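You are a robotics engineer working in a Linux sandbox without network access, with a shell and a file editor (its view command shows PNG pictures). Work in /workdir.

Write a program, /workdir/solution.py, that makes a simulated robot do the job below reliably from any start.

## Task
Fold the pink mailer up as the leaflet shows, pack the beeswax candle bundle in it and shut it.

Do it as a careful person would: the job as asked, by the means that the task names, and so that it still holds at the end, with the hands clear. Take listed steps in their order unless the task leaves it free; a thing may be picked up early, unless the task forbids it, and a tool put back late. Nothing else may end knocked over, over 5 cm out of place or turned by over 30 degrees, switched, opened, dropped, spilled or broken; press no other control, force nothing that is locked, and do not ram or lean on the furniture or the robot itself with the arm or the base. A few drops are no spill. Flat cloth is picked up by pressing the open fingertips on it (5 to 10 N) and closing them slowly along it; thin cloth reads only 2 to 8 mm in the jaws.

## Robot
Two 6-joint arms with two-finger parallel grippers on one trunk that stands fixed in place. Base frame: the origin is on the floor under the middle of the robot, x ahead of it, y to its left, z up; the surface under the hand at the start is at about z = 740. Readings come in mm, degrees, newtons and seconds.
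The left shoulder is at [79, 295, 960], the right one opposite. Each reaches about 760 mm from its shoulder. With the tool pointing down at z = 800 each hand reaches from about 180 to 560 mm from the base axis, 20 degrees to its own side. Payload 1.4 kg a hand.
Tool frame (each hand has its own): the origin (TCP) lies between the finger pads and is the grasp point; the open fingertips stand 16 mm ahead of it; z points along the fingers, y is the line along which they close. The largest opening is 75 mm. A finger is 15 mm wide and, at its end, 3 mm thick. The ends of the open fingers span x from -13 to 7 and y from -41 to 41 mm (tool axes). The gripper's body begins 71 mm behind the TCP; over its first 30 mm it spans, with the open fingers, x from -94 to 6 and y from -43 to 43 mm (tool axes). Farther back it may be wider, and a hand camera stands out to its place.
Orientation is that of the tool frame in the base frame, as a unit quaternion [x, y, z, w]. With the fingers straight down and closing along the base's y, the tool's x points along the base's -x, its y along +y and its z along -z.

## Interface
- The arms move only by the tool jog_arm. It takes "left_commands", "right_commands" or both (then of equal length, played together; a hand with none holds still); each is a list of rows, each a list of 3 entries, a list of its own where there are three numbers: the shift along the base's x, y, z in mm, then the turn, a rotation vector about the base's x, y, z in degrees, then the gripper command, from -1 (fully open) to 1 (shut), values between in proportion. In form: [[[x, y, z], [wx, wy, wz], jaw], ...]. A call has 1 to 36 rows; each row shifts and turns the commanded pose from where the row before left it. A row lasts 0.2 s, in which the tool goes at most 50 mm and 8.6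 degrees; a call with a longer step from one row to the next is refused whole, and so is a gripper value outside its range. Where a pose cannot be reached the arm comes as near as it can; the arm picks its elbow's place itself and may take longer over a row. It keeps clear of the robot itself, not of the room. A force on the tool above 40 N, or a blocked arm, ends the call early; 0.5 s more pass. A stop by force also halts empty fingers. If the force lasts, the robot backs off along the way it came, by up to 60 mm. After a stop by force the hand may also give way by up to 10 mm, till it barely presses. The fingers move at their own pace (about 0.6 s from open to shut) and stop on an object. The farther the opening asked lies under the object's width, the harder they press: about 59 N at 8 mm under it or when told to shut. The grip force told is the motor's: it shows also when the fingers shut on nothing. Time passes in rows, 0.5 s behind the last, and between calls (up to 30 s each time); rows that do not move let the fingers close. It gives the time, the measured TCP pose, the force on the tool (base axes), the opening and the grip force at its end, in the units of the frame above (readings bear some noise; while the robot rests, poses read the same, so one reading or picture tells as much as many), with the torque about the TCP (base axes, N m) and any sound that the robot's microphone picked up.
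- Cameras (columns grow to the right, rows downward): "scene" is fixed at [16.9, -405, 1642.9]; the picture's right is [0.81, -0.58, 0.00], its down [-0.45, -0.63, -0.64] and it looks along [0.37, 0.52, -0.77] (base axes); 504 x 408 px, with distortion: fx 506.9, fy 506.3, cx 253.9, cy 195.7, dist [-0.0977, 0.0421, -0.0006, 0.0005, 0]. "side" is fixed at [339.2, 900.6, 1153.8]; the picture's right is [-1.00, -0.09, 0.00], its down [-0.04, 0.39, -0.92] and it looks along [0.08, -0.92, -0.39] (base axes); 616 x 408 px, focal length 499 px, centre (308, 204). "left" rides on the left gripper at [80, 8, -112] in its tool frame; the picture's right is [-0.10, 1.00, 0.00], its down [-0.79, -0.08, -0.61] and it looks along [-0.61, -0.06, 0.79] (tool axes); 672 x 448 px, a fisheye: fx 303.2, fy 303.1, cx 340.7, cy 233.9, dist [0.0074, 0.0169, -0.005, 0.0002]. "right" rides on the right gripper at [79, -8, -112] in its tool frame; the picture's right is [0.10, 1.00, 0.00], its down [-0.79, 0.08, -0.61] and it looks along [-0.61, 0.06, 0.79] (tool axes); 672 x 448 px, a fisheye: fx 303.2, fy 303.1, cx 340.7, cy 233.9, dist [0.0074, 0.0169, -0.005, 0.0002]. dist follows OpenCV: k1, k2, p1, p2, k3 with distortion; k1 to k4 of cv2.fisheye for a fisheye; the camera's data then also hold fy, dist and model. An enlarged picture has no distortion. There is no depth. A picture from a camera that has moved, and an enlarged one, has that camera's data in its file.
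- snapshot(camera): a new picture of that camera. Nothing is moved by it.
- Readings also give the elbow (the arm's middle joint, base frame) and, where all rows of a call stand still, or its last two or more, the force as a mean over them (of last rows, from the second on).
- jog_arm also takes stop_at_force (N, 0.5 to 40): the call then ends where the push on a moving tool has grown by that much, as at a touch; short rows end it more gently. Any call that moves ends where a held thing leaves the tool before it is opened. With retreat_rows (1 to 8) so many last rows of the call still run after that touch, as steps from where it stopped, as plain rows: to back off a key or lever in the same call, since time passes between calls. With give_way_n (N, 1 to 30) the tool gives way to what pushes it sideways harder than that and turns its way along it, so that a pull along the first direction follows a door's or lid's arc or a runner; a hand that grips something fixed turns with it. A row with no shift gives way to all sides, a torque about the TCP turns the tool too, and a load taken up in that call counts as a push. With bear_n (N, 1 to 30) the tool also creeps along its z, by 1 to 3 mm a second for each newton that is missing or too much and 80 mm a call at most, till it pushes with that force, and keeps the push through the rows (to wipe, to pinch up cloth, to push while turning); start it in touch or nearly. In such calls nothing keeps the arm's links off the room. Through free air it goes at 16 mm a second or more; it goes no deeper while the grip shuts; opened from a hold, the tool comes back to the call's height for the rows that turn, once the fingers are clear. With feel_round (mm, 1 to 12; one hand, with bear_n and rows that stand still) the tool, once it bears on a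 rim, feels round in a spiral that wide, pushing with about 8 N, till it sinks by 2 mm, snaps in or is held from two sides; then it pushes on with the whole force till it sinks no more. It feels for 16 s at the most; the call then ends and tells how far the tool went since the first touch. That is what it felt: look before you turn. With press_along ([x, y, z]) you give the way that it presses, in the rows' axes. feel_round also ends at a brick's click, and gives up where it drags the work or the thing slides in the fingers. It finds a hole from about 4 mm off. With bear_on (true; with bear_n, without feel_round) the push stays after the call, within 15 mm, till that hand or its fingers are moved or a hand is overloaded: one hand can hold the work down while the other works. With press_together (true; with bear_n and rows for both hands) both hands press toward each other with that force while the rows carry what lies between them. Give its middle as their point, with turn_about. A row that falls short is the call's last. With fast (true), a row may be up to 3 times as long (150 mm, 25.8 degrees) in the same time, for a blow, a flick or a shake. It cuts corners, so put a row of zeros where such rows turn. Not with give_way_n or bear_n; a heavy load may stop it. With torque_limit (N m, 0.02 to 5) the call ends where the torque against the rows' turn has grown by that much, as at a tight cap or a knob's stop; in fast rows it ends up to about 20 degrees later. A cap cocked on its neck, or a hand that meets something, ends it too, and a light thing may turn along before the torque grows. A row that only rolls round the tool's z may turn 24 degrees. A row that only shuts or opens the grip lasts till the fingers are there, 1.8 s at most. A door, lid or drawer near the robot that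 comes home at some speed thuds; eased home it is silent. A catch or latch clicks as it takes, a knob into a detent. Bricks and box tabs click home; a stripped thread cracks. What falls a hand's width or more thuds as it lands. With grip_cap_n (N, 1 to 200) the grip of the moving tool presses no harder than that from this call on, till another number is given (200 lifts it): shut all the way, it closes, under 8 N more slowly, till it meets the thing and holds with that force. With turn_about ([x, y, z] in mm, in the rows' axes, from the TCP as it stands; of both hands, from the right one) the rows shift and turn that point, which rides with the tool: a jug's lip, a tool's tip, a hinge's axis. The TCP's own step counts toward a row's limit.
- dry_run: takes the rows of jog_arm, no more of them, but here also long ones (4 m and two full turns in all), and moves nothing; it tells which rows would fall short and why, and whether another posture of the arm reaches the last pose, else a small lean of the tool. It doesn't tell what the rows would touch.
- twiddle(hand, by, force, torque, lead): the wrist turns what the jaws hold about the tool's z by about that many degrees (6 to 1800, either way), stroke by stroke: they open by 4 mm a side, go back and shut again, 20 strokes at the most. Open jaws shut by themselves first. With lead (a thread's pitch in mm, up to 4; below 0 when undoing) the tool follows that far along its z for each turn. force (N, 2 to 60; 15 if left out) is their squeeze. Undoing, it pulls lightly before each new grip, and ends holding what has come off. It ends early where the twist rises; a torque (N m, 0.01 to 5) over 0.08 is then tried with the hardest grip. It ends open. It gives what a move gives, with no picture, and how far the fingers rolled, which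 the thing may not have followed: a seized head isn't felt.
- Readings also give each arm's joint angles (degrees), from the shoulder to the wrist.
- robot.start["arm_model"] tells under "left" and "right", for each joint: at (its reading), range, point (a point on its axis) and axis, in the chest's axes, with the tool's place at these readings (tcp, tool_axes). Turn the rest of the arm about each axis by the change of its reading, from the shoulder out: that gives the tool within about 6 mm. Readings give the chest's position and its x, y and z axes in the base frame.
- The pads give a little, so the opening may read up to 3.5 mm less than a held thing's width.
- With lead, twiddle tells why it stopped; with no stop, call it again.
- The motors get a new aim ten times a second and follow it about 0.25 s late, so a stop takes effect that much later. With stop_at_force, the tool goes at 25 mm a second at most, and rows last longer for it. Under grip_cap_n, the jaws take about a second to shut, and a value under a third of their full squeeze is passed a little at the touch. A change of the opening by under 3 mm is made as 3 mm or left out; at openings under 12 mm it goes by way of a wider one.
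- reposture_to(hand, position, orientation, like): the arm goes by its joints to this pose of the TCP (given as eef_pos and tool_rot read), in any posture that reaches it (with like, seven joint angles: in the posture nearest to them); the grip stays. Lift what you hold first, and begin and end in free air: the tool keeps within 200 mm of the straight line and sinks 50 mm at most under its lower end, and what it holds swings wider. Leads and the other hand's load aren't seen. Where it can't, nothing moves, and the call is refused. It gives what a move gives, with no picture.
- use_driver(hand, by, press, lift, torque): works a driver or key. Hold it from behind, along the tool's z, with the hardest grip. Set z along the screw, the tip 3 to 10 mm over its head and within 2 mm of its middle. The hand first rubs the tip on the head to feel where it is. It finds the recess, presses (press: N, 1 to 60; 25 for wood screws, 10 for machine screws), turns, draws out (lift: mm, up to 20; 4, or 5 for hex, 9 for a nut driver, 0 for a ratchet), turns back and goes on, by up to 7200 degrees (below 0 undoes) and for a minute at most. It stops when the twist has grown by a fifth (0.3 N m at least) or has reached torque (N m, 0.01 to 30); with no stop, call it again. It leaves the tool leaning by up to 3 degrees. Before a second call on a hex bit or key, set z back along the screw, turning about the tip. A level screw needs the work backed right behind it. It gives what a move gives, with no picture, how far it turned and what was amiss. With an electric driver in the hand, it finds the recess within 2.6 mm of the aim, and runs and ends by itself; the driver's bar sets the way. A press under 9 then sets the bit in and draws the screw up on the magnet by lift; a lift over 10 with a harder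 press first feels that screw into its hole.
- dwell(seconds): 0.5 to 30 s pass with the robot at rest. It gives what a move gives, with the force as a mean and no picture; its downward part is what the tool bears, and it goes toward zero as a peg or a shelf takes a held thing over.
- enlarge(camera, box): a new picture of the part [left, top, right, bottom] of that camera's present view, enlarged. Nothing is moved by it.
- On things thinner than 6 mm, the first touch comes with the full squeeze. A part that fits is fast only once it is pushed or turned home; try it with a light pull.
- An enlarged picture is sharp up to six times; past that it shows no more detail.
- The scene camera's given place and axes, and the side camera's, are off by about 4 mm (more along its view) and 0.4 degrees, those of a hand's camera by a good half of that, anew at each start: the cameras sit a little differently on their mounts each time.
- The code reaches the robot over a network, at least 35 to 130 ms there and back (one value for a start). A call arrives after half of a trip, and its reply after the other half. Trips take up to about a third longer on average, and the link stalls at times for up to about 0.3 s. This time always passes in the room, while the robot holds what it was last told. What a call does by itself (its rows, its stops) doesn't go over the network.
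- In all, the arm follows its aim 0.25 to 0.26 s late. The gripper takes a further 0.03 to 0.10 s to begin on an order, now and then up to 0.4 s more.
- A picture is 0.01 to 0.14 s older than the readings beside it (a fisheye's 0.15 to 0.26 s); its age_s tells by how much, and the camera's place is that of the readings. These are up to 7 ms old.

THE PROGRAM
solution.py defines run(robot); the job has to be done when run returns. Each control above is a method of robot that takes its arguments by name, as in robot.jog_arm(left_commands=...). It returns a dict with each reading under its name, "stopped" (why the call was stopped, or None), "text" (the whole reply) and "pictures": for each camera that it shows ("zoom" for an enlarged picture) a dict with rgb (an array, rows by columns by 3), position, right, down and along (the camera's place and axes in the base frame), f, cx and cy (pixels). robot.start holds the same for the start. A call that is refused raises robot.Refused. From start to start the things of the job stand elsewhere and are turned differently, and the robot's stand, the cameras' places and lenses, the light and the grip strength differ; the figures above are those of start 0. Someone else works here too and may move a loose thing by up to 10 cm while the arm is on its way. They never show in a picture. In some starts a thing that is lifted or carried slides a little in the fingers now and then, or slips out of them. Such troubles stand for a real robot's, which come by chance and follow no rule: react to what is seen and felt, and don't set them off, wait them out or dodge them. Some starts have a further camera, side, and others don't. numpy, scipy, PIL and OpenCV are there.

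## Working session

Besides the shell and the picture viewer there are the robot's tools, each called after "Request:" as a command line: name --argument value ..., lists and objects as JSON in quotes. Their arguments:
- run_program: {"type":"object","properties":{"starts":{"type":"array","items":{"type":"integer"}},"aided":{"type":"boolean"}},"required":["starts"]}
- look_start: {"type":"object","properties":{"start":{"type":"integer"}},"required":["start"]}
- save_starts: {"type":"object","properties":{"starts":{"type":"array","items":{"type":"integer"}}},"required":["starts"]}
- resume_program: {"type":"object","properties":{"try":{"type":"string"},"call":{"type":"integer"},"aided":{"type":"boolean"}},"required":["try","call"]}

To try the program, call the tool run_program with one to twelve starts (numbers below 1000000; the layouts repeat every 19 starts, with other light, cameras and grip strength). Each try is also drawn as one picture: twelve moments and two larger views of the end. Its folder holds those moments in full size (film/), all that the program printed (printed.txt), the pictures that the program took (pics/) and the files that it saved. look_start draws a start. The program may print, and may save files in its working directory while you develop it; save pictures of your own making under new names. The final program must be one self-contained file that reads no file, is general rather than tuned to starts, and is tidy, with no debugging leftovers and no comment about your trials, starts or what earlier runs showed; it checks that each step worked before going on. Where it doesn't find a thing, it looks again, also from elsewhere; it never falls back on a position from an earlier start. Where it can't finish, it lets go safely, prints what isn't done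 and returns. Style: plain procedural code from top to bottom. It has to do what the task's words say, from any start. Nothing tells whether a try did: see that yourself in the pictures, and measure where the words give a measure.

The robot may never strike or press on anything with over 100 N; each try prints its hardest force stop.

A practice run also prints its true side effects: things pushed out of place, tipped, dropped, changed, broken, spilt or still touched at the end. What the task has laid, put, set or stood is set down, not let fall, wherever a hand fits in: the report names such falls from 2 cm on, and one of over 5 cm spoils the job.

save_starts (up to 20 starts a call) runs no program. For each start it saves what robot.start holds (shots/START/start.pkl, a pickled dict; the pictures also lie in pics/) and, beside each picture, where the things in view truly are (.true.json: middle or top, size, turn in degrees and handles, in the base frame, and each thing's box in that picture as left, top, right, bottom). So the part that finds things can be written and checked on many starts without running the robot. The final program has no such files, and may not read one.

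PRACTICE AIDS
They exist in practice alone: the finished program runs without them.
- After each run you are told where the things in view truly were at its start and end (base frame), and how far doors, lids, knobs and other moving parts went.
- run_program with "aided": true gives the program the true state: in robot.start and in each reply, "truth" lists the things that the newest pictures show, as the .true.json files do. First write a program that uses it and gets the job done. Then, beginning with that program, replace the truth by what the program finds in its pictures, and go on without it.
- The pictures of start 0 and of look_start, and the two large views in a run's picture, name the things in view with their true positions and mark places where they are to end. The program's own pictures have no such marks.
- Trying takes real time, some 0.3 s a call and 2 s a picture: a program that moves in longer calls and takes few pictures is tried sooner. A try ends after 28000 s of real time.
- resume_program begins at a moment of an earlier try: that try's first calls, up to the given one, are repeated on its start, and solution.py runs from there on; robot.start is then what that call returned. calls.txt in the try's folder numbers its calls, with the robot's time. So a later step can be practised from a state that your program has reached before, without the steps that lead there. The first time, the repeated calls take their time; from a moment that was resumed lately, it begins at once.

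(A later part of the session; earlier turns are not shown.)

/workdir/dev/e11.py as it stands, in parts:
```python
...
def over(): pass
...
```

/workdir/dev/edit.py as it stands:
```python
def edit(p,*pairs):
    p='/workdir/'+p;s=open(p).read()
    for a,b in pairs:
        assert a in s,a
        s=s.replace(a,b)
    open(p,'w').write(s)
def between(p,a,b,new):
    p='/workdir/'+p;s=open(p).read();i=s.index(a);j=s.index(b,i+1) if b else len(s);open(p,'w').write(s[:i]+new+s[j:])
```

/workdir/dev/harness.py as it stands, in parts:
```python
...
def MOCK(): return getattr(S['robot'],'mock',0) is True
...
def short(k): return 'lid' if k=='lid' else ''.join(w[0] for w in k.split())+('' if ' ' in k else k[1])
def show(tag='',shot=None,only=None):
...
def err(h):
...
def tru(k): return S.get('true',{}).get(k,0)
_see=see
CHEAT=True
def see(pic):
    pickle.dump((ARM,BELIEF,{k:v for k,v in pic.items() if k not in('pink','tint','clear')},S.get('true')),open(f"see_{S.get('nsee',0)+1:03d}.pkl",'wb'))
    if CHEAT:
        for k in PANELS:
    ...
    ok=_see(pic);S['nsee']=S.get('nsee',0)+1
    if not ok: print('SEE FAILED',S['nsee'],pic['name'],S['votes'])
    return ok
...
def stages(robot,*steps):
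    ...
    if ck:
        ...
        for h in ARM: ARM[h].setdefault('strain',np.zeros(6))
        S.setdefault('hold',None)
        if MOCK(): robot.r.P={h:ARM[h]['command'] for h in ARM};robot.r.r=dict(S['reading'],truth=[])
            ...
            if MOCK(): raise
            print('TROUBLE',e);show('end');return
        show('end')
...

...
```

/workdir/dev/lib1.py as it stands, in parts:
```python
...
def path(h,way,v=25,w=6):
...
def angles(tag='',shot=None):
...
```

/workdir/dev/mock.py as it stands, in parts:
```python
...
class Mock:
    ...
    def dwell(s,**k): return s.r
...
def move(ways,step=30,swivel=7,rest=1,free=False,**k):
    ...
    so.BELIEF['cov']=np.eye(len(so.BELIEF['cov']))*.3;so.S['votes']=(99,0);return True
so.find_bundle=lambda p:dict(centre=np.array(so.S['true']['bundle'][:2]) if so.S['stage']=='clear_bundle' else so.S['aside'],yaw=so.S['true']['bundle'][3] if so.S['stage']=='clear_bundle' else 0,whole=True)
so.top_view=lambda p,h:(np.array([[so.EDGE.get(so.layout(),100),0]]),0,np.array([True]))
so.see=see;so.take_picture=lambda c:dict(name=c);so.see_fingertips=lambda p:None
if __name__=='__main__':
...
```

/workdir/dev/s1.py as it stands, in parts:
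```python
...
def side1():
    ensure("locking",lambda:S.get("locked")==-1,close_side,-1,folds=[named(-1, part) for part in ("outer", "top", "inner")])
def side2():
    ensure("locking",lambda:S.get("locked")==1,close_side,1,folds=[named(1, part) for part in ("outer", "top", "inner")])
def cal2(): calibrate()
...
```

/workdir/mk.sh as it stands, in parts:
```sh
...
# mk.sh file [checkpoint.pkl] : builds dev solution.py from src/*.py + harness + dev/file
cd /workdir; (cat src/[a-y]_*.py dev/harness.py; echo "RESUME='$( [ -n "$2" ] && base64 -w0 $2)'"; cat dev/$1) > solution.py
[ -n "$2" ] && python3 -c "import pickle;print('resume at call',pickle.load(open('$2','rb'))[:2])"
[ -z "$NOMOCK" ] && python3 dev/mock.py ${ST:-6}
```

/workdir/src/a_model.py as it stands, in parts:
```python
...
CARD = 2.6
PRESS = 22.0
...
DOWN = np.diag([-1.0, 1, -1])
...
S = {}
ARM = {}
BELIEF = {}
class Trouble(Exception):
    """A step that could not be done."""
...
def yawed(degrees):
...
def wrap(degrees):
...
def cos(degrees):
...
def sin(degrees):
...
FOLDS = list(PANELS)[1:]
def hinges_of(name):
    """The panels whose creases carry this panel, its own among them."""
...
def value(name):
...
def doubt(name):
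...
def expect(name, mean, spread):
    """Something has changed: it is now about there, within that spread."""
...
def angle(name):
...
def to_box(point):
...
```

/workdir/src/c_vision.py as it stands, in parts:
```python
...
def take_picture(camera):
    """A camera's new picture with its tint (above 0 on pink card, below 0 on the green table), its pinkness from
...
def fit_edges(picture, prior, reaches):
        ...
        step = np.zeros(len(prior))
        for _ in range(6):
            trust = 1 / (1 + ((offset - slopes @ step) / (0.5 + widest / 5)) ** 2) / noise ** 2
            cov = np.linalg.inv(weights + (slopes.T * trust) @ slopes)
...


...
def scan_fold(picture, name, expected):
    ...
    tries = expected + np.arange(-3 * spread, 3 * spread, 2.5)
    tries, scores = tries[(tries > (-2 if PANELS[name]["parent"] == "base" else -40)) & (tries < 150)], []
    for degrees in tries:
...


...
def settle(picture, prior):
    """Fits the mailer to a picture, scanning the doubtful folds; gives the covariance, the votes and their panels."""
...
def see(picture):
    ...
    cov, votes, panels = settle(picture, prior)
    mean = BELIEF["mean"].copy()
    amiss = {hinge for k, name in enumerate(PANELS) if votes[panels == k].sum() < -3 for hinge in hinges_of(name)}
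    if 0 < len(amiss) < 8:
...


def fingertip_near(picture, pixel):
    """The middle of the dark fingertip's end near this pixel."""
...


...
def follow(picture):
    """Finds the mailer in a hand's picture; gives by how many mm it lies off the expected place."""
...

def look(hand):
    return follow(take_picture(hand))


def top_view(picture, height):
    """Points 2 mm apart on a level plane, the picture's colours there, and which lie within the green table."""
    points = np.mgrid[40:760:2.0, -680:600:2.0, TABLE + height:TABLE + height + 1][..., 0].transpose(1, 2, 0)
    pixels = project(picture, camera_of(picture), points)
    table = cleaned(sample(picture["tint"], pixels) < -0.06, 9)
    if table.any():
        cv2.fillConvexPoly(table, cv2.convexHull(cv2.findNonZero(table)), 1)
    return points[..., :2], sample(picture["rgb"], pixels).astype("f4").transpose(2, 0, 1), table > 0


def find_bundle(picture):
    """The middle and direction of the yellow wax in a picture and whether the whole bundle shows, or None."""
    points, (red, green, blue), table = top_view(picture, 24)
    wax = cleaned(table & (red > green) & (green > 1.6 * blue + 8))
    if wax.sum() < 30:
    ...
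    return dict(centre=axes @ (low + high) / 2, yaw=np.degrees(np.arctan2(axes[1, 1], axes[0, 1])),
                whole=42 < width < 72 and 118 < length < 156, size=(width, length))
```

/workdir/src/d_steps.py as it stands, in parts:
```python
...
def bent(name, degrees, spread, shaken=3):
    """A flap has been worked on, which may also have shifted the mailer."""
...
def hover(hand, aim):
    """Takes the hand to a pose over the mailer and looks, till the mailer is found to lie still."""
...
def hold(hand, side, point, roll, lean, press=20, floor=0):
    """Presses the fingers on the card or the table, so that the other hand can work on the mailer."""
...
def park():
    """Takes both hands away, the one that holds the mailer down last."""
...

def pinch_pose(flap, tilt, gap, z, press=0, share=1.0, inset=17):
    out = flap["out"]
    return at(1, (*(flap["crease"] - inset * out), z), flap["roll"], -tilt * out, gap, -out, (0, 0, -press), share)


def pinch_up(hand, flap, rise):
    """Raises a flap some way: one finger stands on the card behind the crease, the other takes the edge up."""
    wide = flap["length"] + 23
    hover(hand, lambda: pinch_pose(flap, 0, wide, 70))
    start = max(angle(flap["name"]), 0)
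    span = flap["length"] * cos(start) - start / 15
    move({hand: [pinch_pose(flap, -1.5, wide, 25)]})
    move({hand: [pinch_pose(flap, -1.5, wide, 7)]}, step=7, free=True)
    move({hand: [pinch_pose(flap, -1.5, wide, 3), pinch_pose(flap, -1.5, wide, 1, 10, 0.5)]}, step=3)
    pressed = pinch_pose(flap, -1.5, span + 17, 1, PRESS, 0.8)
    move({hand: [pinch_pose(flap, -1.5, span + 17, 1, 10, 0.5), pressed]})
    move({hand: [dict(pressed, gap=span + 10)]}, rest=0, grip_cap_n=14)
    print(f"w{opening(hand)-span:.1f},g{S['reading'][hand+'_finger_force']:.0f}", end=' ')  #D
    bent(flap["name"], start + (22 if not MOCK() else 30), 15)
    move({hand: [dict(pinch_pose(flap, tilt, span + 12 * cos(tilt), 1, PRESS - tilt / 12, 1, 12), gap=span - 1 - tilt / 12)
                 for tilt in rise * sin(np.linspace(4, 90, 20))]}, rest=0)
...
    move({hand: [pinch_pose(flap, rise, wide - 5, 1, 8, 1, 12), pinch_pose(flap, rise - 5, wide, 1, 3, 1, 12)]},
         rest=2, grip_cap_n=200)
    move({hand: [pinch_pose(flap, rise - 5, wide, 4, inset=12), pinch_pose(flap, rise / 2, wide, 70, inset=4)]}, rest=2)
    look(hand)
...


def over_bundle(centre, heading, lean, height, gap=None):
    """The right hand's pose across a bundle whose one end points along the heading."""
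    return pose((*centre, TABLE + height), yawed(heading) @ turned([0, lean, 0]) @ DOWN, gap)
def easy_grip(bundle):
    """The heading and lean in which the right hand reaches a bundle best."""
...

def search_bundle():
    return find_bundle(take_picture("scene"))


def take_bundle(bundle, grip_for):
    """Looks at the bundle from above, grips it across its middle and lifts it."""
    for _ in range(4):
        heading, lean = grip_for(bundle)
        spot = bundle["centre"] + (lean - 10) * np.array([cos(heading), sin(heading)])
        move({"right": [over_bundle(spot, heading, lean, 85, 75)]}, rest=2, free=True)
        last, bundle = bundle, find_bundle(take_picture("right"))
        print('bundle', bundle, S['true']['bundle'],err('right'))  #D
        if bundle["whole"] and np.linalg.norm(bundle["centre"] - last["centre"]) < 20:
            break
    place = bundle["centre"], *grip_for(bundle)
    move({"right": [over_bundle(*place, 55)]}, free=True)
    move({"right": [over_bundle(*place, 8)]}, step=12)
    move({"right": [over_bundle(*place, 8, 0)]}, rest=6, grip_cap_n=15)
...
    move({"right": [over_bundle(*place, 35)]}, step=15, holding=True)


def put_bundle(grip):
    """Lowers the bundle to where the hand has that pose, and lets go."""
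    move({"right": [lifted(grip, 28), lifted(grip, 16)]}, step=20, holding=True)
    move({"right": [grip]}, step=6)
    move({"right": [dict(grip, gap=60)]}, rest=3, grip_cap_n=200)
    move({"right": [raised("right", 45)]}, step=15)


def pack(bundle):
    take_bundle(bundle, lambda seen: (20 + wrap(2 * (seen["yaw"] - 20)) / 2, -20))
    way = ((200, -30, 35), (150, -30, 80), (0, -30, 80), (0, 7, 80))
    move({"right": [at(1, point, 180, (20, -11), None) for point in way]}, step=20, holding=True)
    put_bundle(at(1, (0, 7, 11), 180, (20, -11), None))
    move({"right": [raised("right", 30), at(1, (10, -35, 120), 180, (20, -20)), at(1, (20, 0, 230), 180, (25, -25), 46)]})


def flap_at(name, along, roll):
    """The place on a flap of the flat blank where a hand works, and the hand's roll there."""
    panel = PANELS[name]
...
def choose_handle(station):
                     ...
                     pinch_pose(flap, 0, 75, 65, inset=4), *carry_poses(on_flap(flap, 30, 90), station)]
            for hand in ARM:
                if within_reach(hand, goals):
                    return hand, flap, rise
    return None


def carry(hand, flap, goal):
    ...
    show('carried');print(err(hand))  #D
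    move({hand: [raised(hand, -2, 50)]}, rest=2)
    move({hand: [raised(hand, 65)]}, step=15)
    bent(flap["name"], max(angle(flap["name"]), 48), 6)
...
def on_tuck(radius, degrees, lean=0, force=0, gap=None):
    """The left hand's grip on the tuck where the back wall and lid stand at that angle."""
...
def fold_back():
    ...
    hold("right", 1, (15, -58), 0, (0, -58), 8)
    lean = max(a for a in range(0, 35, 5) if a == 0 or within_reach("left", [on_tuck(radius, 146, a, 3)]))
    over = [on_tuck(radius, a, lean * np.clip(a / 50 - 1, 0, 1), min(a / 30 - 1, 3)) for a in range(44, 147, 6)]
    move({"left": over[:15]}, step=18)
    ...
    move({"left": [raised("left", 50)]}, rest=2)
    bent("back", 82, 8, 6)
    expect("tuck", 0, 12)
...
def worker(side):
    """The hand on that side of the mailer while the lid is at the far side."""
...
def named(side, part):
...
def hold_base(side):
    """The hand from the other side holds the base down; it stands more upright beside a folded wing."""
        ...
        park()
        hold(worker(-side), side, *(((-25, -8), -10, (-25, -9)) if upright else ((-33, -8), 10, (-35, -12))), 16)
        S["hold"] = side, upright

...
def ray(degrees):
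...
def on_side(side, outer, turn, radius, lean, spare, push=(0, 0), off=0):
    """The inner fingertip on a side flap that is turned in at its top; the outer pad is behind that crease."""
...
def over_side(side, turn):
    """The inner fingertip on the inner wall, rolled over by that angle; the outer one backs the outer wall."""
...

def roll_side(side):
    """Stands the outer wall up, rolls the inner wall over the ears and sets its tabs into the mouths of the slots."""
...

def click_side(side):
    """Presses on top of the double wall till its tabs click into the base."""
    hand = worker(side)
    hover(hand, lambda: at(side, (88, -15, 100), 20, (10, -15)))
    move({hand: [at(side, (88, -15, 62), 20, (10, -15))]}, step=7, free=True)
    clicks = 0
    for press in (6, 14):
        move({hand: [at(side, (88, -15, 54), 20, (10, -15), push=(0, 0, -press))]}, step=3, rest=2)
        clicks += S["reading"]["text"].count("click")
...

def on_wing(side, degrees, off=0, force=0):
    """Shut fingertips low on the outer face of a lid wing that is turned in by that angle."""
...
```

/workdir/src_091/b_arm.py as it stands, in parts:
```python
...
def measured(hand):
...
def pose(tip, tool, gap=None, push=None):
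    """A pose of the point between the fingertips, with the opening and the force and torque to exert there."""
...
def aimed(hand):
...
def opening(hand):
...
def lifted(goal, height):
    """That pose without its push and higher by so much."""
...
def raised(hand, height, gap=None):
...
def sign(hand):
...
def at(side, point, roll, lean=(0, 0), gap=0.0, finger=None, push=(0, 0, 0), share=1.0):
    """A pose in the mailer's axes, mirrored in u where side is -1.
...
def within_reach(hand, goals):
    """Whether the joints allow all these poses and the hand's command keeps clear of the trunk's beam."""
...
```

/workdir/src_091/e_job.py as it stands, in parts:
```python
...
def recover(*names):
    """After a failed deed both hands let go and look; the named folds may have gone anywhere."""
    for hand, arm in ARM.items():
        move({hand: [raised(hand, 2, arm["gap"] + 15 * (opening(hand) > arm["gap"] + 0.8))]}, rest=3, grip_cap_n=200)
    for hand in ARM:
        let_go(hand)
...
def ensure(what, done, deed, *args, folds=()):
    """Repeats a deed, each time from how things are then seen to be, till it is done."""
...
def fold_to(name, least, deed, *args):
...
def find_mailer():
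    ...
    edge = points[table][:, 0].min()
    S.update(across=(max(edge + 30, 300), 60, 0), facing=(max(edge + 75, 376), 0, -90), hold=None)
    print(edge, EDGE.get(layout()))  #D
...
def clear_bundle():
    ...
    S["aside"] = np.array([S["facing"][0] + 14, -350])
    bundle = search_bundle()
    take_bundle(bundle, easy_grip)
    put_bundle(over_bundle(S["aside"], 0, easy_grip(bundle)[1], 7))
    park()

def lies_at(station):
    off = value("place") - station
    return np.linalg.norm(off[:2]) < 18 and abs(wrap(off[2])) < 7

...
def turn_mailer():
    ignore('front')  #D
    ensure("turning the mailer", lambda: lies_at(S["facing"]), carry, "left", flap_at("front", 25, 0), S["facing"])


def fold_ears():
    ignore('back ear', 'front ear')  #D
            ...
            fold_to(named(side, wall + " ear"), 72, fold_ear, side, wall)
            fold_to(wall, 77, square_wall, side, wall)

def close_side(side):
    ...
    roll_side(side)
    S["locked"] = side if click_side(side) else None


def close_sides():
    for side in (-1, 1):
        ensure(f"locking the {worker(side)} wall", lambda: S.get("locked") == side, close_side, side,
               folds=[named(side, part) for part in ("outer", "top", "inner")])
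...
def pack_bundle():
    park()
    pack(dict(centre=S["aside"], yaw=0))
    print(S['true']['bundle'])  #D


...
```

View /workdir/m.png

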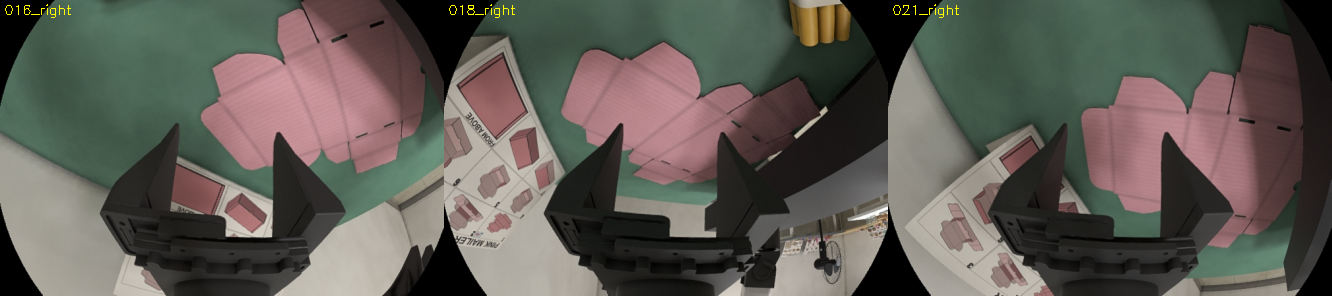

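```bash
cd /workdir; python3 - <<'E'
import sys;sys.path.insert(0,'dev')
from edit import *
between('src/c_vision.py','    mean = BELIEF["mean"].copy()\n    amiss','def fingertip_near','''    for index, name in enumerate(FOLDS, 1):
        if votes[panels == index].sum() < -3 and votes.clip(0).sum() > 25:
            kept = {key: BELIEF[key].copy() for key in ("mean", "cov")}
            for hinge in hinges_of(name):
                expect(hinge, angle(hinge), 25)
            again = settle(picture, prior)
            if min(again[1].clip(0).sum() - votes.clip(0).sum(), again[1].sum() - votes.sum()) > 8:
                cov, votes, panels = again
            else:
                BELIEF.update(kept)
    S["votes"] = votes[votes > 0].sum(), -votes[votes < 0].sum()  #D
    agrees = votes.clip(0).sum() > 25 - 2 * votes.clip(None, 0).sum()
    BELIEF.update(mean=BELIEF["mean"] if agrees else prior, cov=cov if agrees else spread)
    return agrees


''')
edit('src/c_vision.py',(', size=(width, length))',')'))
between('src/d_steps.py','def pinch_up','def over_bundle','''def pinch_up(hand, flap, rise):
    """Raises a flap some way: one finger stands on the card behind the crease, the other takes the edge up."""
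    wide = flap["length"] + 23
    hover(hand, lambda: pinch_pose(flap, 0, wide, 70))
    start = max(angle(flap["name"]), 0)
    span = flap["length"] * cos(start) - start / 15
    move({hand: [pinch_pose(flap, -2, wide, 25)]})
    move({hand: [pinch_pose(flap, -2, wide, 7)]}, step=7, free=True)
    move({hand: [pinch_pose(flap, -2, wide, 3), pinch_pose(flap, -2, wide, 1, 10, 0.5)]}, step=3)
    pressed = pinch_pose(flap, -2, span + 17, 1, PRESS, 0.72, inward=3)
    move({hand: [pinch_pose(flap, -2, span + 17, 1, 10, 0.5), pressed]})
    move({hand: [dict(pressed, gap=span + 10)]}, rest=0, grip_cap_n=15)
    print(f"w{opening(hand)-span:.1f},g{S['reading'][hand+'_finger_force']:.0f}", err(hand), end=' ')  #D
    bent(flap["name"], start + 22, 15)
    move({hand: [dict(pinch_pose(flap, tilt, span + 12 * cos(tilt), 1, PRESS - tilt / 12, 1, 12, max(5 - tilt / 5, 0)),
                      gap=span - 1 - min(tilt / 3.5, 9)) for tilt in rise * sin(np.linspace(5, 90, 16))]}, rest=0)
    print(f"w{opening(hand)-span:.1f},g{S['reading'][hand+'_finger_force']:.0f},a{tru(flap['name']):.0f}")  #D
    move({hand: [pinch_pose(flap, rise, wide - 5, 1, 8, 1, 12), pinch_pose(flap, rise - 5, wide, 1, 3, 1, 12)]},
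         rest=2, grip_cap_n=200)
    move({hand: [pinch_pose(flap, rise - 5, wide, 4, inset=12), pinch_pose(flap, rise / 2, wide, 70, inset=4)]}, rest=2)
    if MOCK(): value(flap["name"])[:] = 31  #D
    look(hand)
    show('pinched')  #D


''')
edit('src/d_steps.py',('share=1.0, inset=17):','share=1.0, inset=17, inward=0):'),
('''    return at(1, (*(flap["crease"] - inset * out), z), flap["roll"], -tilt * out, gap, -out, (0, 0, -press), share)''',
'''    return at(1, (*(flap["crease"] - inset * out), z), flap["roll"], -tilt * out, gap, -out, (*-inward * out, -press), share)'''),
('''    move({hand: [raised(hand, -2, 50)]}, rest=2)
''','''    now, out = aimed(hand), yawed(goal[2]) @ (*flap["out"], 0)
    move({hand: [pose(now["tip"] + 16 * out, now["tool"], 56)]}, step=6, rest=2)
'''),
('within_reach("left", [on_tuck(radius, 146, a, 3)])','within_reach("left", [on_tuck(radius, 152, a, 3)])'),
('for a in range(44, 147, 6)]','for a in range(44, 153, 6)]'),
('bent("back", 82, 8, 6)','bent("back", 84, 6, 6)'),
)
between('src/d_steps.py','def search_bundle','def flap_at','''def search_bundle():
    """Looks for the bundle with the fixed camera and, failing that, with the right hand from several places."""
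    bundle = find_bundle(take_picture("scene"))
    for y, heading in ((-340, 0), (-200, -30), (-200, 30), (-60, 30)):
        if not bundle:
            move({"right": [pose((300, y, 930), yawed(heading) @ DOWN, 75)]}, rest=2, free=True)
            bundle = find_bundle(take_picture("right"))
    if not bundle:
        raise Trouble("the bundle is not seen")
    return bundle


def grip_bundle(grip_at):
    """Brings the hand down round the bundle and shuts it; grip_at gives the pose at a height."""
    move({"right": [grip_at(50)]}, free=True)
    move({"right": [grip_at(8)]}, step=12)
    if measured("right")[0][2] > aimed("right")["tip"][2] + 9:
        raise Trouble("a finger came down on the bundle")
    move({"right": [raised("right", 0, 0)]}, rest=6, grip_cap_n=15)
    print('bundle grip', opening("right"))  #D
    move({"right": [raised("right", 27)]}, step=15, holding=True)


def take_bundle(grip_for):
    """Looks at the bundle from above, grips it across its middle and lifts it; gives the hand's lean."""
    bundle = search_bundle()
    for _ in range(4):
        heading, lean = grip_for(bundle)
        spot = bundle["centre"] + (lean - 10) * np.array([cos(heading), sin(heading)])
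        move({"right": [over_bundle(spot, heading, lean, 85, 75)]}, rest=2, free=True)
        last, bundle = bundle, find_bundle(take_picture("right")) or search_bundle()
        print('bundle', bundle['centre'], round(bundle['yaw']), bundle['whole'], S['true']['bundle'])  #D
        if bundle["whole"] and np.linalg.norm(bundle["centre"] - last["centre"]) < 20:
            break
    heading, lean = grip_for(bundle)
    grip_bundle(lambda height: over_bundle(bundle["centre"], heading, lean, height, 75))
    return lean


def put_bundle(grip):
    """Lowers the bundle to where the hand has that pose, and lets go."""
    move({"right": [lifted(grip, 28), lifted(grip, 14)]}, step=20, holding=True)
    if not 44 < opening("right") < 58 and not MOCK():
        raise Trouble("the bundle is not in the hand")
    move({"right": [grip]}, step=6)
    move({"right": [dict(grip, gap=60)]}, rest=3, grip_cap_n=200)
    move({"right": [raised("right", 45)]}, step=15)


def set_aside():
    put_bundle(over_bundle(S["aside"], 0, take_bundle(easy_grip), 7))
    S["done"].add("aside")


def in_mailer(point, gap=None):
    return at(1, point, 180, (20, -11), gap)


def pack():
    take_bundle(lambda seen: (20 + wrap(2 * (seen["yaw"] - 20)) / 2, -20))
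    move({"right": [in_mailer(point) for point in ((200, -30, 35), (150, -30, 78), (0, -30, 78), (0, 7, 78))]},
         step=20, holding=True)
    put_bundle(in_mailer((0, 7, 11)))
    move({"right": [raised("right", 30), at(1, (10, -35, 120), 180, (20, -20), 60)]}, rest=2)
    look("right");b=find_bundle(take_picture("right"));print('packed',b and (to_box(np.r_[b['centre'],0])[:2],b['yaw'],b['whole']),to_box(np.array(S['true']['bundle'][:3])))  #D
    move({"right": [at(1, (20, 0, 230), 180, (25, -25), 46)]})
    S["done"].add("packed")


''')
between('src/d_steps.py','def roll_side','def click_side','''def behind_side(side, outer, off=0):
    """The outer fingertip behind the outer wall, the inner one high over the inner wall."""
    point = (95.7, -12, CARD / 2) + 42 * ray(outer) + (2 + off) * ray(outer - 90)
    lean = np.interp(outer, (55, 90), (38, 24))
    return at(side, point, 90, (lean, np.interp(lean, (24, 45), (-29, -16))), 66, (1, 0))


def tip_side(side):
    """Stands the outer wall up and bends the wall's top down on the ears; gives how far the inner wall is over."""
    hand, start = worker(side), angle(named(side, "outer"))
    turn = angle(named(side, "top")) + angle(named(side, "inner"))
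    if turn < 70:
        hover(hand, lambda: lifted(on_side(side, start, turn, 45, 40, 0, off=25), 40))
        move({hand: [on_side(side, start, turn, 45, 40, 0, off=18)]}, step=15, free=True)
        way = [on_side(side, a, turn, 42, 40 - (a - start) / 3, 0) for a in np.linspace(start, 90, 7)]
        way += [on_side(side, 90, a, 40, 22, 20, -3 * ray(a)[::2]) for a in np.linspace(turn + 10, 85, 8)]
        spot, press = 74, 14
    else:
        hover(hand, lambda: lifted(behind_side(side, start, 16), 55))
        move({hand: [behind_side(side, start, 16)]}, step=15, free=True)
        way = [behind_side(side, a) for a in np.linspace(start, 90, 7)]
        spot, press = 85, 20
    move({hand: way}, step=6)
    show('over', only=SIDE);print(err(hand))  #D
    for height, force in ((58, 3), (54, press)):
        move({hand: [at(side, (spot, -12, height), 90, (26, -27), (99 - spot) / cos(26), (-1, 0), (-1, 0, -force))]}, rest=2)
    S["robot"].dwell(seconds=3)
    show('top', only=SIDE);print(err(hand))  #D
    return max(turn, 100)


def roll_side(side):
    """Rolls the inner wall over the ears and sets its tabs into the mouths of the slots."""
    hand = worker(side)
    hold_base(side)
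    move({hand: [over_side(side, turn) for turn in np.linspace(min(tip_side(side), 150), 160, 7)]}, step=5, rest=0)
    move({hand: [at(side, (83, -12, 7), 90, (0, -29), 28, push=(-4, 0, -6))]}, rest=2)
    show('deep', only=SIDE);print(err(hand))  #D
    move({hand: [at(side, (92, -12, 9), 90, (0, -26), 4)]}, step=3, rest=4)
    show('squeezed', only=SIDE[2:]);print(err(hand))  #D
    move({hand: [at(side, (88.5, -12, 9), 90, (0, -26), 4, (-1, 0), (6, 0, 0))]})
    for push in ((6, 0, 0), (9, 0, -8)):
        move({hand: [at(side, (88.5, -12, 9), 90, (-4, -26), 18, (-1, 0), push)]}, rest=4)
    show('dragged', only=SIDE[2:]);print(err(hand))  #D
    move({hand: [at(side, (86, -12, 9), 90, (2, -26), 22, (-1, 0))]}, rest=3)
    move({hand: [at(side, (92, -15, 65), 90, (0, -28), 36), at(side, (100, -15, 100), 90, (10, -25), 36)]}, step=15)
    for part, degrees in (("outer", 90), ("top", 77), ("inner", 102), ("front ear", 90), ("back ear", 90)):
        expect(named(side, part), degrees, 3)
    bent("back", max(angle("back"), 85), 4, 1)
    expect("front", max(angle("front"), 85), 4)


''')
edit('src/d_steps.py',('''    hover(hand, lambda: at(side, (88, -15, 100), 20, (10, -15)))
''','''    hover(hand, lambda: at(side, (88, -15, 100), 20, (10, -15)))
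    show('seated', only=SIDE)  #D
    if angle(named(side, "outer")) < 78:
        return False
'''),
('''        park()
        hold(worker(-side)''','''        park()
        ensure("turning the mailer", lambda: lies_at(S["facing"]), carry, "left", flap_at("front", 25, 0), S["facing"])
        park()
        hold(worker(-side)'''))
edit('src/e_job.py',
('''    for hand, arm in ARM.items():
        move({hand: [raised(hand, 2, arm["gap"] + 15 * (opening(hand) > arm["gap"] + 0.8))]}, rest=3, grip_cap_n=200)
''','''    for hand in ARM:
        move({hand: [raised(hand, 1, min(opening(hand) + 25, 75) * (opening(hand) > 0.8))]}, rest=3, grip_cap_n=200)
'''),
('''    for hand in ARM:
        look(hand)
''','''    for hand in ARM:
        move({hand: [pose((310, sign(hand) * 240, 925), yawed(-30 * sign(hand)) @ DOWN)]}, rest=2)
        look(hand)
    park()
'''),
('hold=None)','hold=None, done=set())'),
('''    bundle = search_bundle()
    take_bundle(bundle, easy_grip)
    put_bundle(over_bundle(S["aside"], 0, easy_grip(bundle)[1], 7))
''','''    ensure("laying the bundle aside", lambda: "aside" in S["done"], set_aside)
'''),
('< 18 and abs(wrap(off[2])) < 7','< 22 and abs(wrap(off[2])) < 8'),
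('for _ in range(6):\n        if done','for _ in range(7):\n        if done'),
('''    S["locked"] = side if click_side(side) else None
''','''    if click_side(side):
        S["done"].add(side)
'''),
('lambda: S.get("locked") == side','lambda: side in S["done"]'),
('''    pack(dict(centre=S["aside"], yaw=0))
    print(S['true']['bundle'])  #D
''','''    ensure("packing the bundle", lambda: "packed" in S["done"], pack)
'''),
('fold_to(wall, 77,','fold_to(wall, 79,'))
edit('dev/s1.py',('S.get("locked")==-1','-1 in S["done"]'),('S.get("locked")==1','1 in S["done"]'),('fold_to(wall, 77','fold_to(wall, 79'))
edit('dev/harness.py',('CHEAT=True','CHEAT=False\nSIDE=("front","back","outer","top","inner")\n_print=print\ndef print(*a,**k):\n    if MOCK(): return _print(*a,**k)\n    with open("log.txt","a") as f: _print(*a,**k,file=f)'),
("print('TROUBLE',e);show('end');return","print('TROUBLE',e);_print(S['stage'],'TROUBLE',str(e)[:80]);show('end');return"),
("        S.setdefault('hold',None)","        S.setdefault('hold',None);S.setdefault('done',set())"),
("if not ok: print('SEE FAILED',S['nsee'],pic['name'],S['votes'])","if not ok: print('SEE FAILED',S['nsee'],pic['name'],np.round(S['votes']))\n    elif not MOCK():\n        T=S['true'];now=max(S['seen'].values());bad=[f'{short(k)} {T[k]:.0f}/{angle(k):.0f}({doubt(k)[0]:.0f})' for k in FOLDS if k in T and S['seen'][k]==now and abs(T[k]-angle(k))>6]\n        if bad: print('  see',S['nsee'],pic['name'][0],*bad)"))
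edit('dev/mock.py',("so.S['aside']","np.array(so.S['aside'])"))
E
./mk.sh s1.py | cut -c1-420; export OMP_NUM_THREADS=1; python3 dev/ve.py 'runs/091_start6/see_06*' 'runs/091_start1/see_1[012]*' 2>&1 | cut -c1-170 | tail -22;  python3 dev/vtest.py 2>&1 | cut -c1-100 | tail -19
```

```text
mock ok 674
raise_back: l joint 2 J4[ 10 -60 139]
ears1: r joint 5 J4[163 98 150]
fold_ears: l joint 5 J4[-178  87 153]; l front 0 tip[-86 -70 38]@[-92 -68 50]; l left wing 0 tip[-110  91  91]@[-120  82 108]
side1: l beam 17 [-87 -11 48]; l left front ear 0 tip[-83 -12 11]@[-97 -6 27]; l left back ear 6 tip[-92 -12  9]@[-94  1 41]; l tuck 6 tip[-107  -1  96]@[-79 60 194]; hands 32 [364 83 747][368 -33 742]
side2: r tuck 0 tip[100 -1 98]@[ 73 54 196]; r right front ear 0 tip[ 83 -12 11]@[97 -6 27]; r right back ear 4 tip[ 92 -12  9]@[94 1 37]; r right wing 1 tip[ 76 -10 46]@[127 43 137]; r beam 17 [ 87 -11 48]; hands 36 [368 33 742][364 -83 747]
fold_lid_flaps: l joint 5 J4[-168  83 155]; l lid 6 tip[-58 62 101]@[-78 69 110]; l left inner 7 tip[-33 -8  2]@[-82 -1 56]; r lid 0 tip[ 55 113 139]@[ 83 54 156]; r right wing 4 tip[ 55 113 139]@[ 86 56 155]; hands 35 [438 58 841][368 -25 742]
pack_bundle: r front 4 tip[ 0 7 11]@[ 25 -55 56]
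close_mailer: l left wing 3 tip[-74 60 30]@[-89 57 55]; l back 0 tip[-74 64 30]@[-85 57 48]; l left back ear 0 tip[-74 60 30]@[-92 55 35]; l left outer 0 tip[-74 60 30]@[-95 55 37]; l left top 1 tip[-74 60 30]@[-89 53 55]; l left inner 1 tip[-74 60 30]@[-88 53 52]; hands 38 [436 74 770][344 39 800]
091s6/063 l  [272.  27.] [2. 1.] 0.1 lt 14:4(4)>7(3); li 1:4(4)>7(3)
091s6/065 l  [102.  14.] [2. 0.] 0.2 lbe 85:90(5)>90(5); lt 43:75(5)>50(7)
091s6/066 l  [212.  16.] [ 3. -0.] -0.1 lfe 93:87(1)>87(1); lbe 105:85(1)>85(1); lt 48:86(3)>27(3); li 70:94(3)>93(3)
091s6/067 l  [295.  14.] [1. 2.] 0.5 lfe 87:93(2)>93(2); lbe 85:105(2)>105(2); lt 43:48(30)>-4(13); li 64:71(30)>108(11)
091s1/103 l  [278.  17.] [ 3. -1.] -0.1 lt 15:4(4)>7(3); li 1:4(4)>7(3)
091s1/104 l  [282.  24.] [ 3. -0.] -0.0 rbe 83:83(12)>97(3)
091s1/108 l  [254.  28.] [ 2. -1.] 0.1 lt 15:15(12)>20(6); li 1:1(12)>-5(6); rt 0:0(12)>-5(9)
091s1/111 l FAIL [99. 39.] [1. 0.] 0.1 lbe 83:90(5)>90(5); lo 51:90(5)>90(5); lt 38:75(5)>75(5); li 67:104(5)>104(5)
091s1/112 l FAIL [99. 39.] [1. 0.] 0.1 
091s1/114 l FAIL [98. 38.] [ 2. -1.] -0.2 
091s1/115 l  [194.  31.] [ 2. -1.] -0.3 lbe 109:83(1)>83(1); lt 43:86(3)>27(3); li 74:94(3)>93(3)
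091s1/116 l  [194.  28.] [ 2. -1.] -0.4 lfe 86:86(12)>77(1); rw 24:24(12)>16(7); ro 0:0(12)>6(3)
091s1/119 l  [255.  26.] [ 3. -5.] -0.3 lbe 83:109(2)>109(2); lo 51:63(30)>43(1); lt 38:43(30)>54(21)
091s1/122 r  [167.  11.] [ 3. -0.] -0.3 lbe 83:83(12)>78(10); lo 51:51(12)>45(4)
091s1/123 s  [282.  28.] [ 2. -1.] 0.2 rfe 89:89(1)>176(1)
091s1/129 l FAIL [ 56. 153.] [-343.  -27.] -0.2 lt 53:75(31)>75(31); li 121:104(31)>104(31); rfe -20:89(4)>89(4); rbe 65:83(4)>83(4); ro -12:0(4)>0(4)
40 looks, failed 4 fold err median 1.2 >5: 25 >10: 12 of 136 time 2.19
0 True [210.9  40.2] [ 2.   2.9 -0.2] [6.6 6.3 0.4] 3.0
1 True [125.4   1.2] [ 4.7 -2.2  0.1] [7.  7.5 0.4] 2.3
2 True [170.5   1.8] [-2.4  3.  -0.4] [9.4 9.6 0.4] 2.3
3 True [221.7   0.2] [ 5.3 18.4  0.3] [7.2 6.8 0.4] 2.3
4 True [130.2  22.2] [3.3 3.9 0. ] [7.1 7.2 0.4] 2.9
5 True [228.3   3.6] [ 4.2  3.8 -0. ] [7.2 6.6 0.4] 2.2
6 True [204.2   2.5] [-4.8  8.   0.1] [7.3 6.3 0.4] 2.3
7 True [144.3   4.8] [ 1.  11.6 -0. ] [7.2 6.9 0.4] 2.2
8 True [221.1   0.6] [8.6 9.9 0.2] [7.  6.2 0.4] 2.2
9 True [151.1   0.7] [-16.1   5.9  -0.1] [8.9 9.2 0.4] 2.0
10 True [174.3   2.6] [ 0.1  3.3 -0.3] [7.1 6.6 0.4] 2.0
11 True [148.2  10.5] [ 10.4 -10.2  -0.1] [10.3  9.7  0.5] 3.1
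12 True [143.3   2.5] [-3.1 10.   0.4] [6.9 7.1 0.4] 2.3
13 True [219.1   0.6] [5.3 6.7 0.1] [6.7 6.6 0.4] 2.3
14 True [176.1  27. ] [11.8 12.4 -0.1] [8.6 8.2 0.4] 3.6
15 True [157.9   0.6] [-3.7  7.4  0.3] [7.6 7.4 0.4] 2.3
16 True [183.4   3.6] [ 2.1 -4.9  0.2] [6.2 5.8 0.4] 2.3
17 True [208.7  -0. ] [-3.6 10.   0.6] [6.9 7.3 0.4] 2.0
18 True [214.8   0.6] [ 2.9 17.3 -0.2] [9.2 8.2 0.4] 2.3
```

```bash
cd /workdir; python3 - <<'E'
import sys;sys.path.insert(0,'dev')
from edit import *
edit('src/c_vision.py',('(tries < 150)','(tries < 125)'),
('''def look(hand):
    return follow(take_picture(hand))
''','''def look(hand):
    return follow(take_picture(hand))


def look_which(hand, *guesses):
    """Looks at the mailer where some folds may be in one of several states, each a dict of their angles."""
    picture, mean, cov, scores = take_picture(hand), BELIEF["mean"], BELIEF["cov"], []
    for guess in guesses:
        BELIEF.update(mean=mean.copy(), cov=cov.copy())
        for name, degrees in guess.items():
            expect(name, degrees, 7)
        scores.append(settle(picture, BELIEF["mean"].copy())[1].sum())
    print('which', np.round(scores))  #D
    BELIEF.update(mean=mean, cov=cov)
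    for name, degrees in guesses[np.argmax(scores)].items():
        expect(name, degrees, 7)
    follow(picture)
'''))
edit('src/d_steps.py',('90, (26, -27), (99 - spot) / cos(26)','90, (32, -22), (99 - spot) / cos(32)'),
('''    lean = max(a for a in range(0, 35, 5) if a == 0 or within_reach("left", [on_tuck(radius, 152, a, 3)]))
    over = [on_tuck(radius, a, lean * np.clip(a / 50 - 1, 0, 1), min(a / 30 - 1, 3)) for a in range(44, 153, 6)]
''','''    for lean in range(24, -1, -3):
        over = [on_tuck(radius, a, lean * np.clip(a / 50 - 1, 0, 1) ** 2 / 1 * min(1, a / 152), min(a / 30 - 1, 3)) for a in range(44, 153, 6)]
        if within_reach("left", over):
            break
'''.replace('lean * np.clip(a / 50 - 1, 0, 1) ** 2 / 1 * min(1, a / 152)','lean * max(a - 60, 0) / 92')),
('''    for part, degrees in (("outer", 90), ("top", 77), ("inner", 102), ("front ear", 90), ("back ear", 90)):
        expect(named(side, part), degrees, 3)
    bent("back", max(angle("back"), 85), 4, 1)
    expect("front", max(angle("front"), 85), 4)
''','''    bent("back", max(angle("back"), 84), 4, 1)
    expect("front", max(angle("front"), 84), 4)
'''))
between('src/d_steps.py','def click_side','def on_wing','''def side_folds(side, *degrees):
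    return {named(side, part): each for part, each in zip(("outer", "top", "inner", "front ear", "back ear"), degrees)}


def click_side(side):
    """Presses on top of the double wall, unless it has sprung open; tells whether its tabs clicked into the base."""
    hand, heard = worker(side), ""
    move({hand: [at(side, (88, -15, 100), 20, (10, -15))]}, rest=2, free=True)
    look_which(hand, side_folds(side, 90, 77, 102, 90, 90), side_folds(side, 55, 45, 70))
    show('seated', only=SIDE)  #D
    if angle(named(side, "outer")) < 78:
        return False
    move({hand: [at(side, (88, -15, 62), 20, (10, -15))]}, step=7, free=True)
    for press in (6, 14):
        move({hand: [at(side, (88, -15, 54), 20, (10, -15), push=(0, 0, -press))]}, step=3, rest=2)
        heard += S["reading"]["text"]
        show(press, only=SIDE[2:]);print(err(hand))  #D
    move({hand: [raised(hand, 1), raised(hand, 50)]}, rest=2)
    for name, degrees in {**side_folds(side, 90, 86, 94), "front": 88, "back": 88}.items():
        expect(name, degrees, 3)
    return "click" in heard or MOCK()


''')
edit('dev/mock.py',('so.see=see;','so.settle=lambda p,q:(0,np.zeros(1),0);so.see=see;'))
E
./mk.sh s1.py | cut -c1-420 | grep -v '^close\|^pack\|^fold_'
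```

```text
mock ok 674
raise_back: l joint 3 J4[ 10 -90 100]
ears1: r joint 5 J4[163 98 150]
side1: l beam 26 [-97 -12 10]; l left front ear 0 tip[-83 -12 11]@[-97 -6 27]; l left back ear 6 tip[-92 -12  9]@[-94  1 41]; l tuck 6 tip[-107  -1  96]@[-79 60 194]; hands 32 [364 83 747][368 -33 742]
side2: r tuck 0 tip[100 -1 98]@[ 73 54 196]; r right front ear 0 tip[ 83 -12 11]@[97 -6 27]; r right back ear 4 tip[ 92 -12  9]@[94 1 37]; r right wing 0 tip[ 87 -10 50]@[115 47 137]; r beam 26 [ 97 -12 10]; hands 36 [368 33 742][364 -83 747]
```

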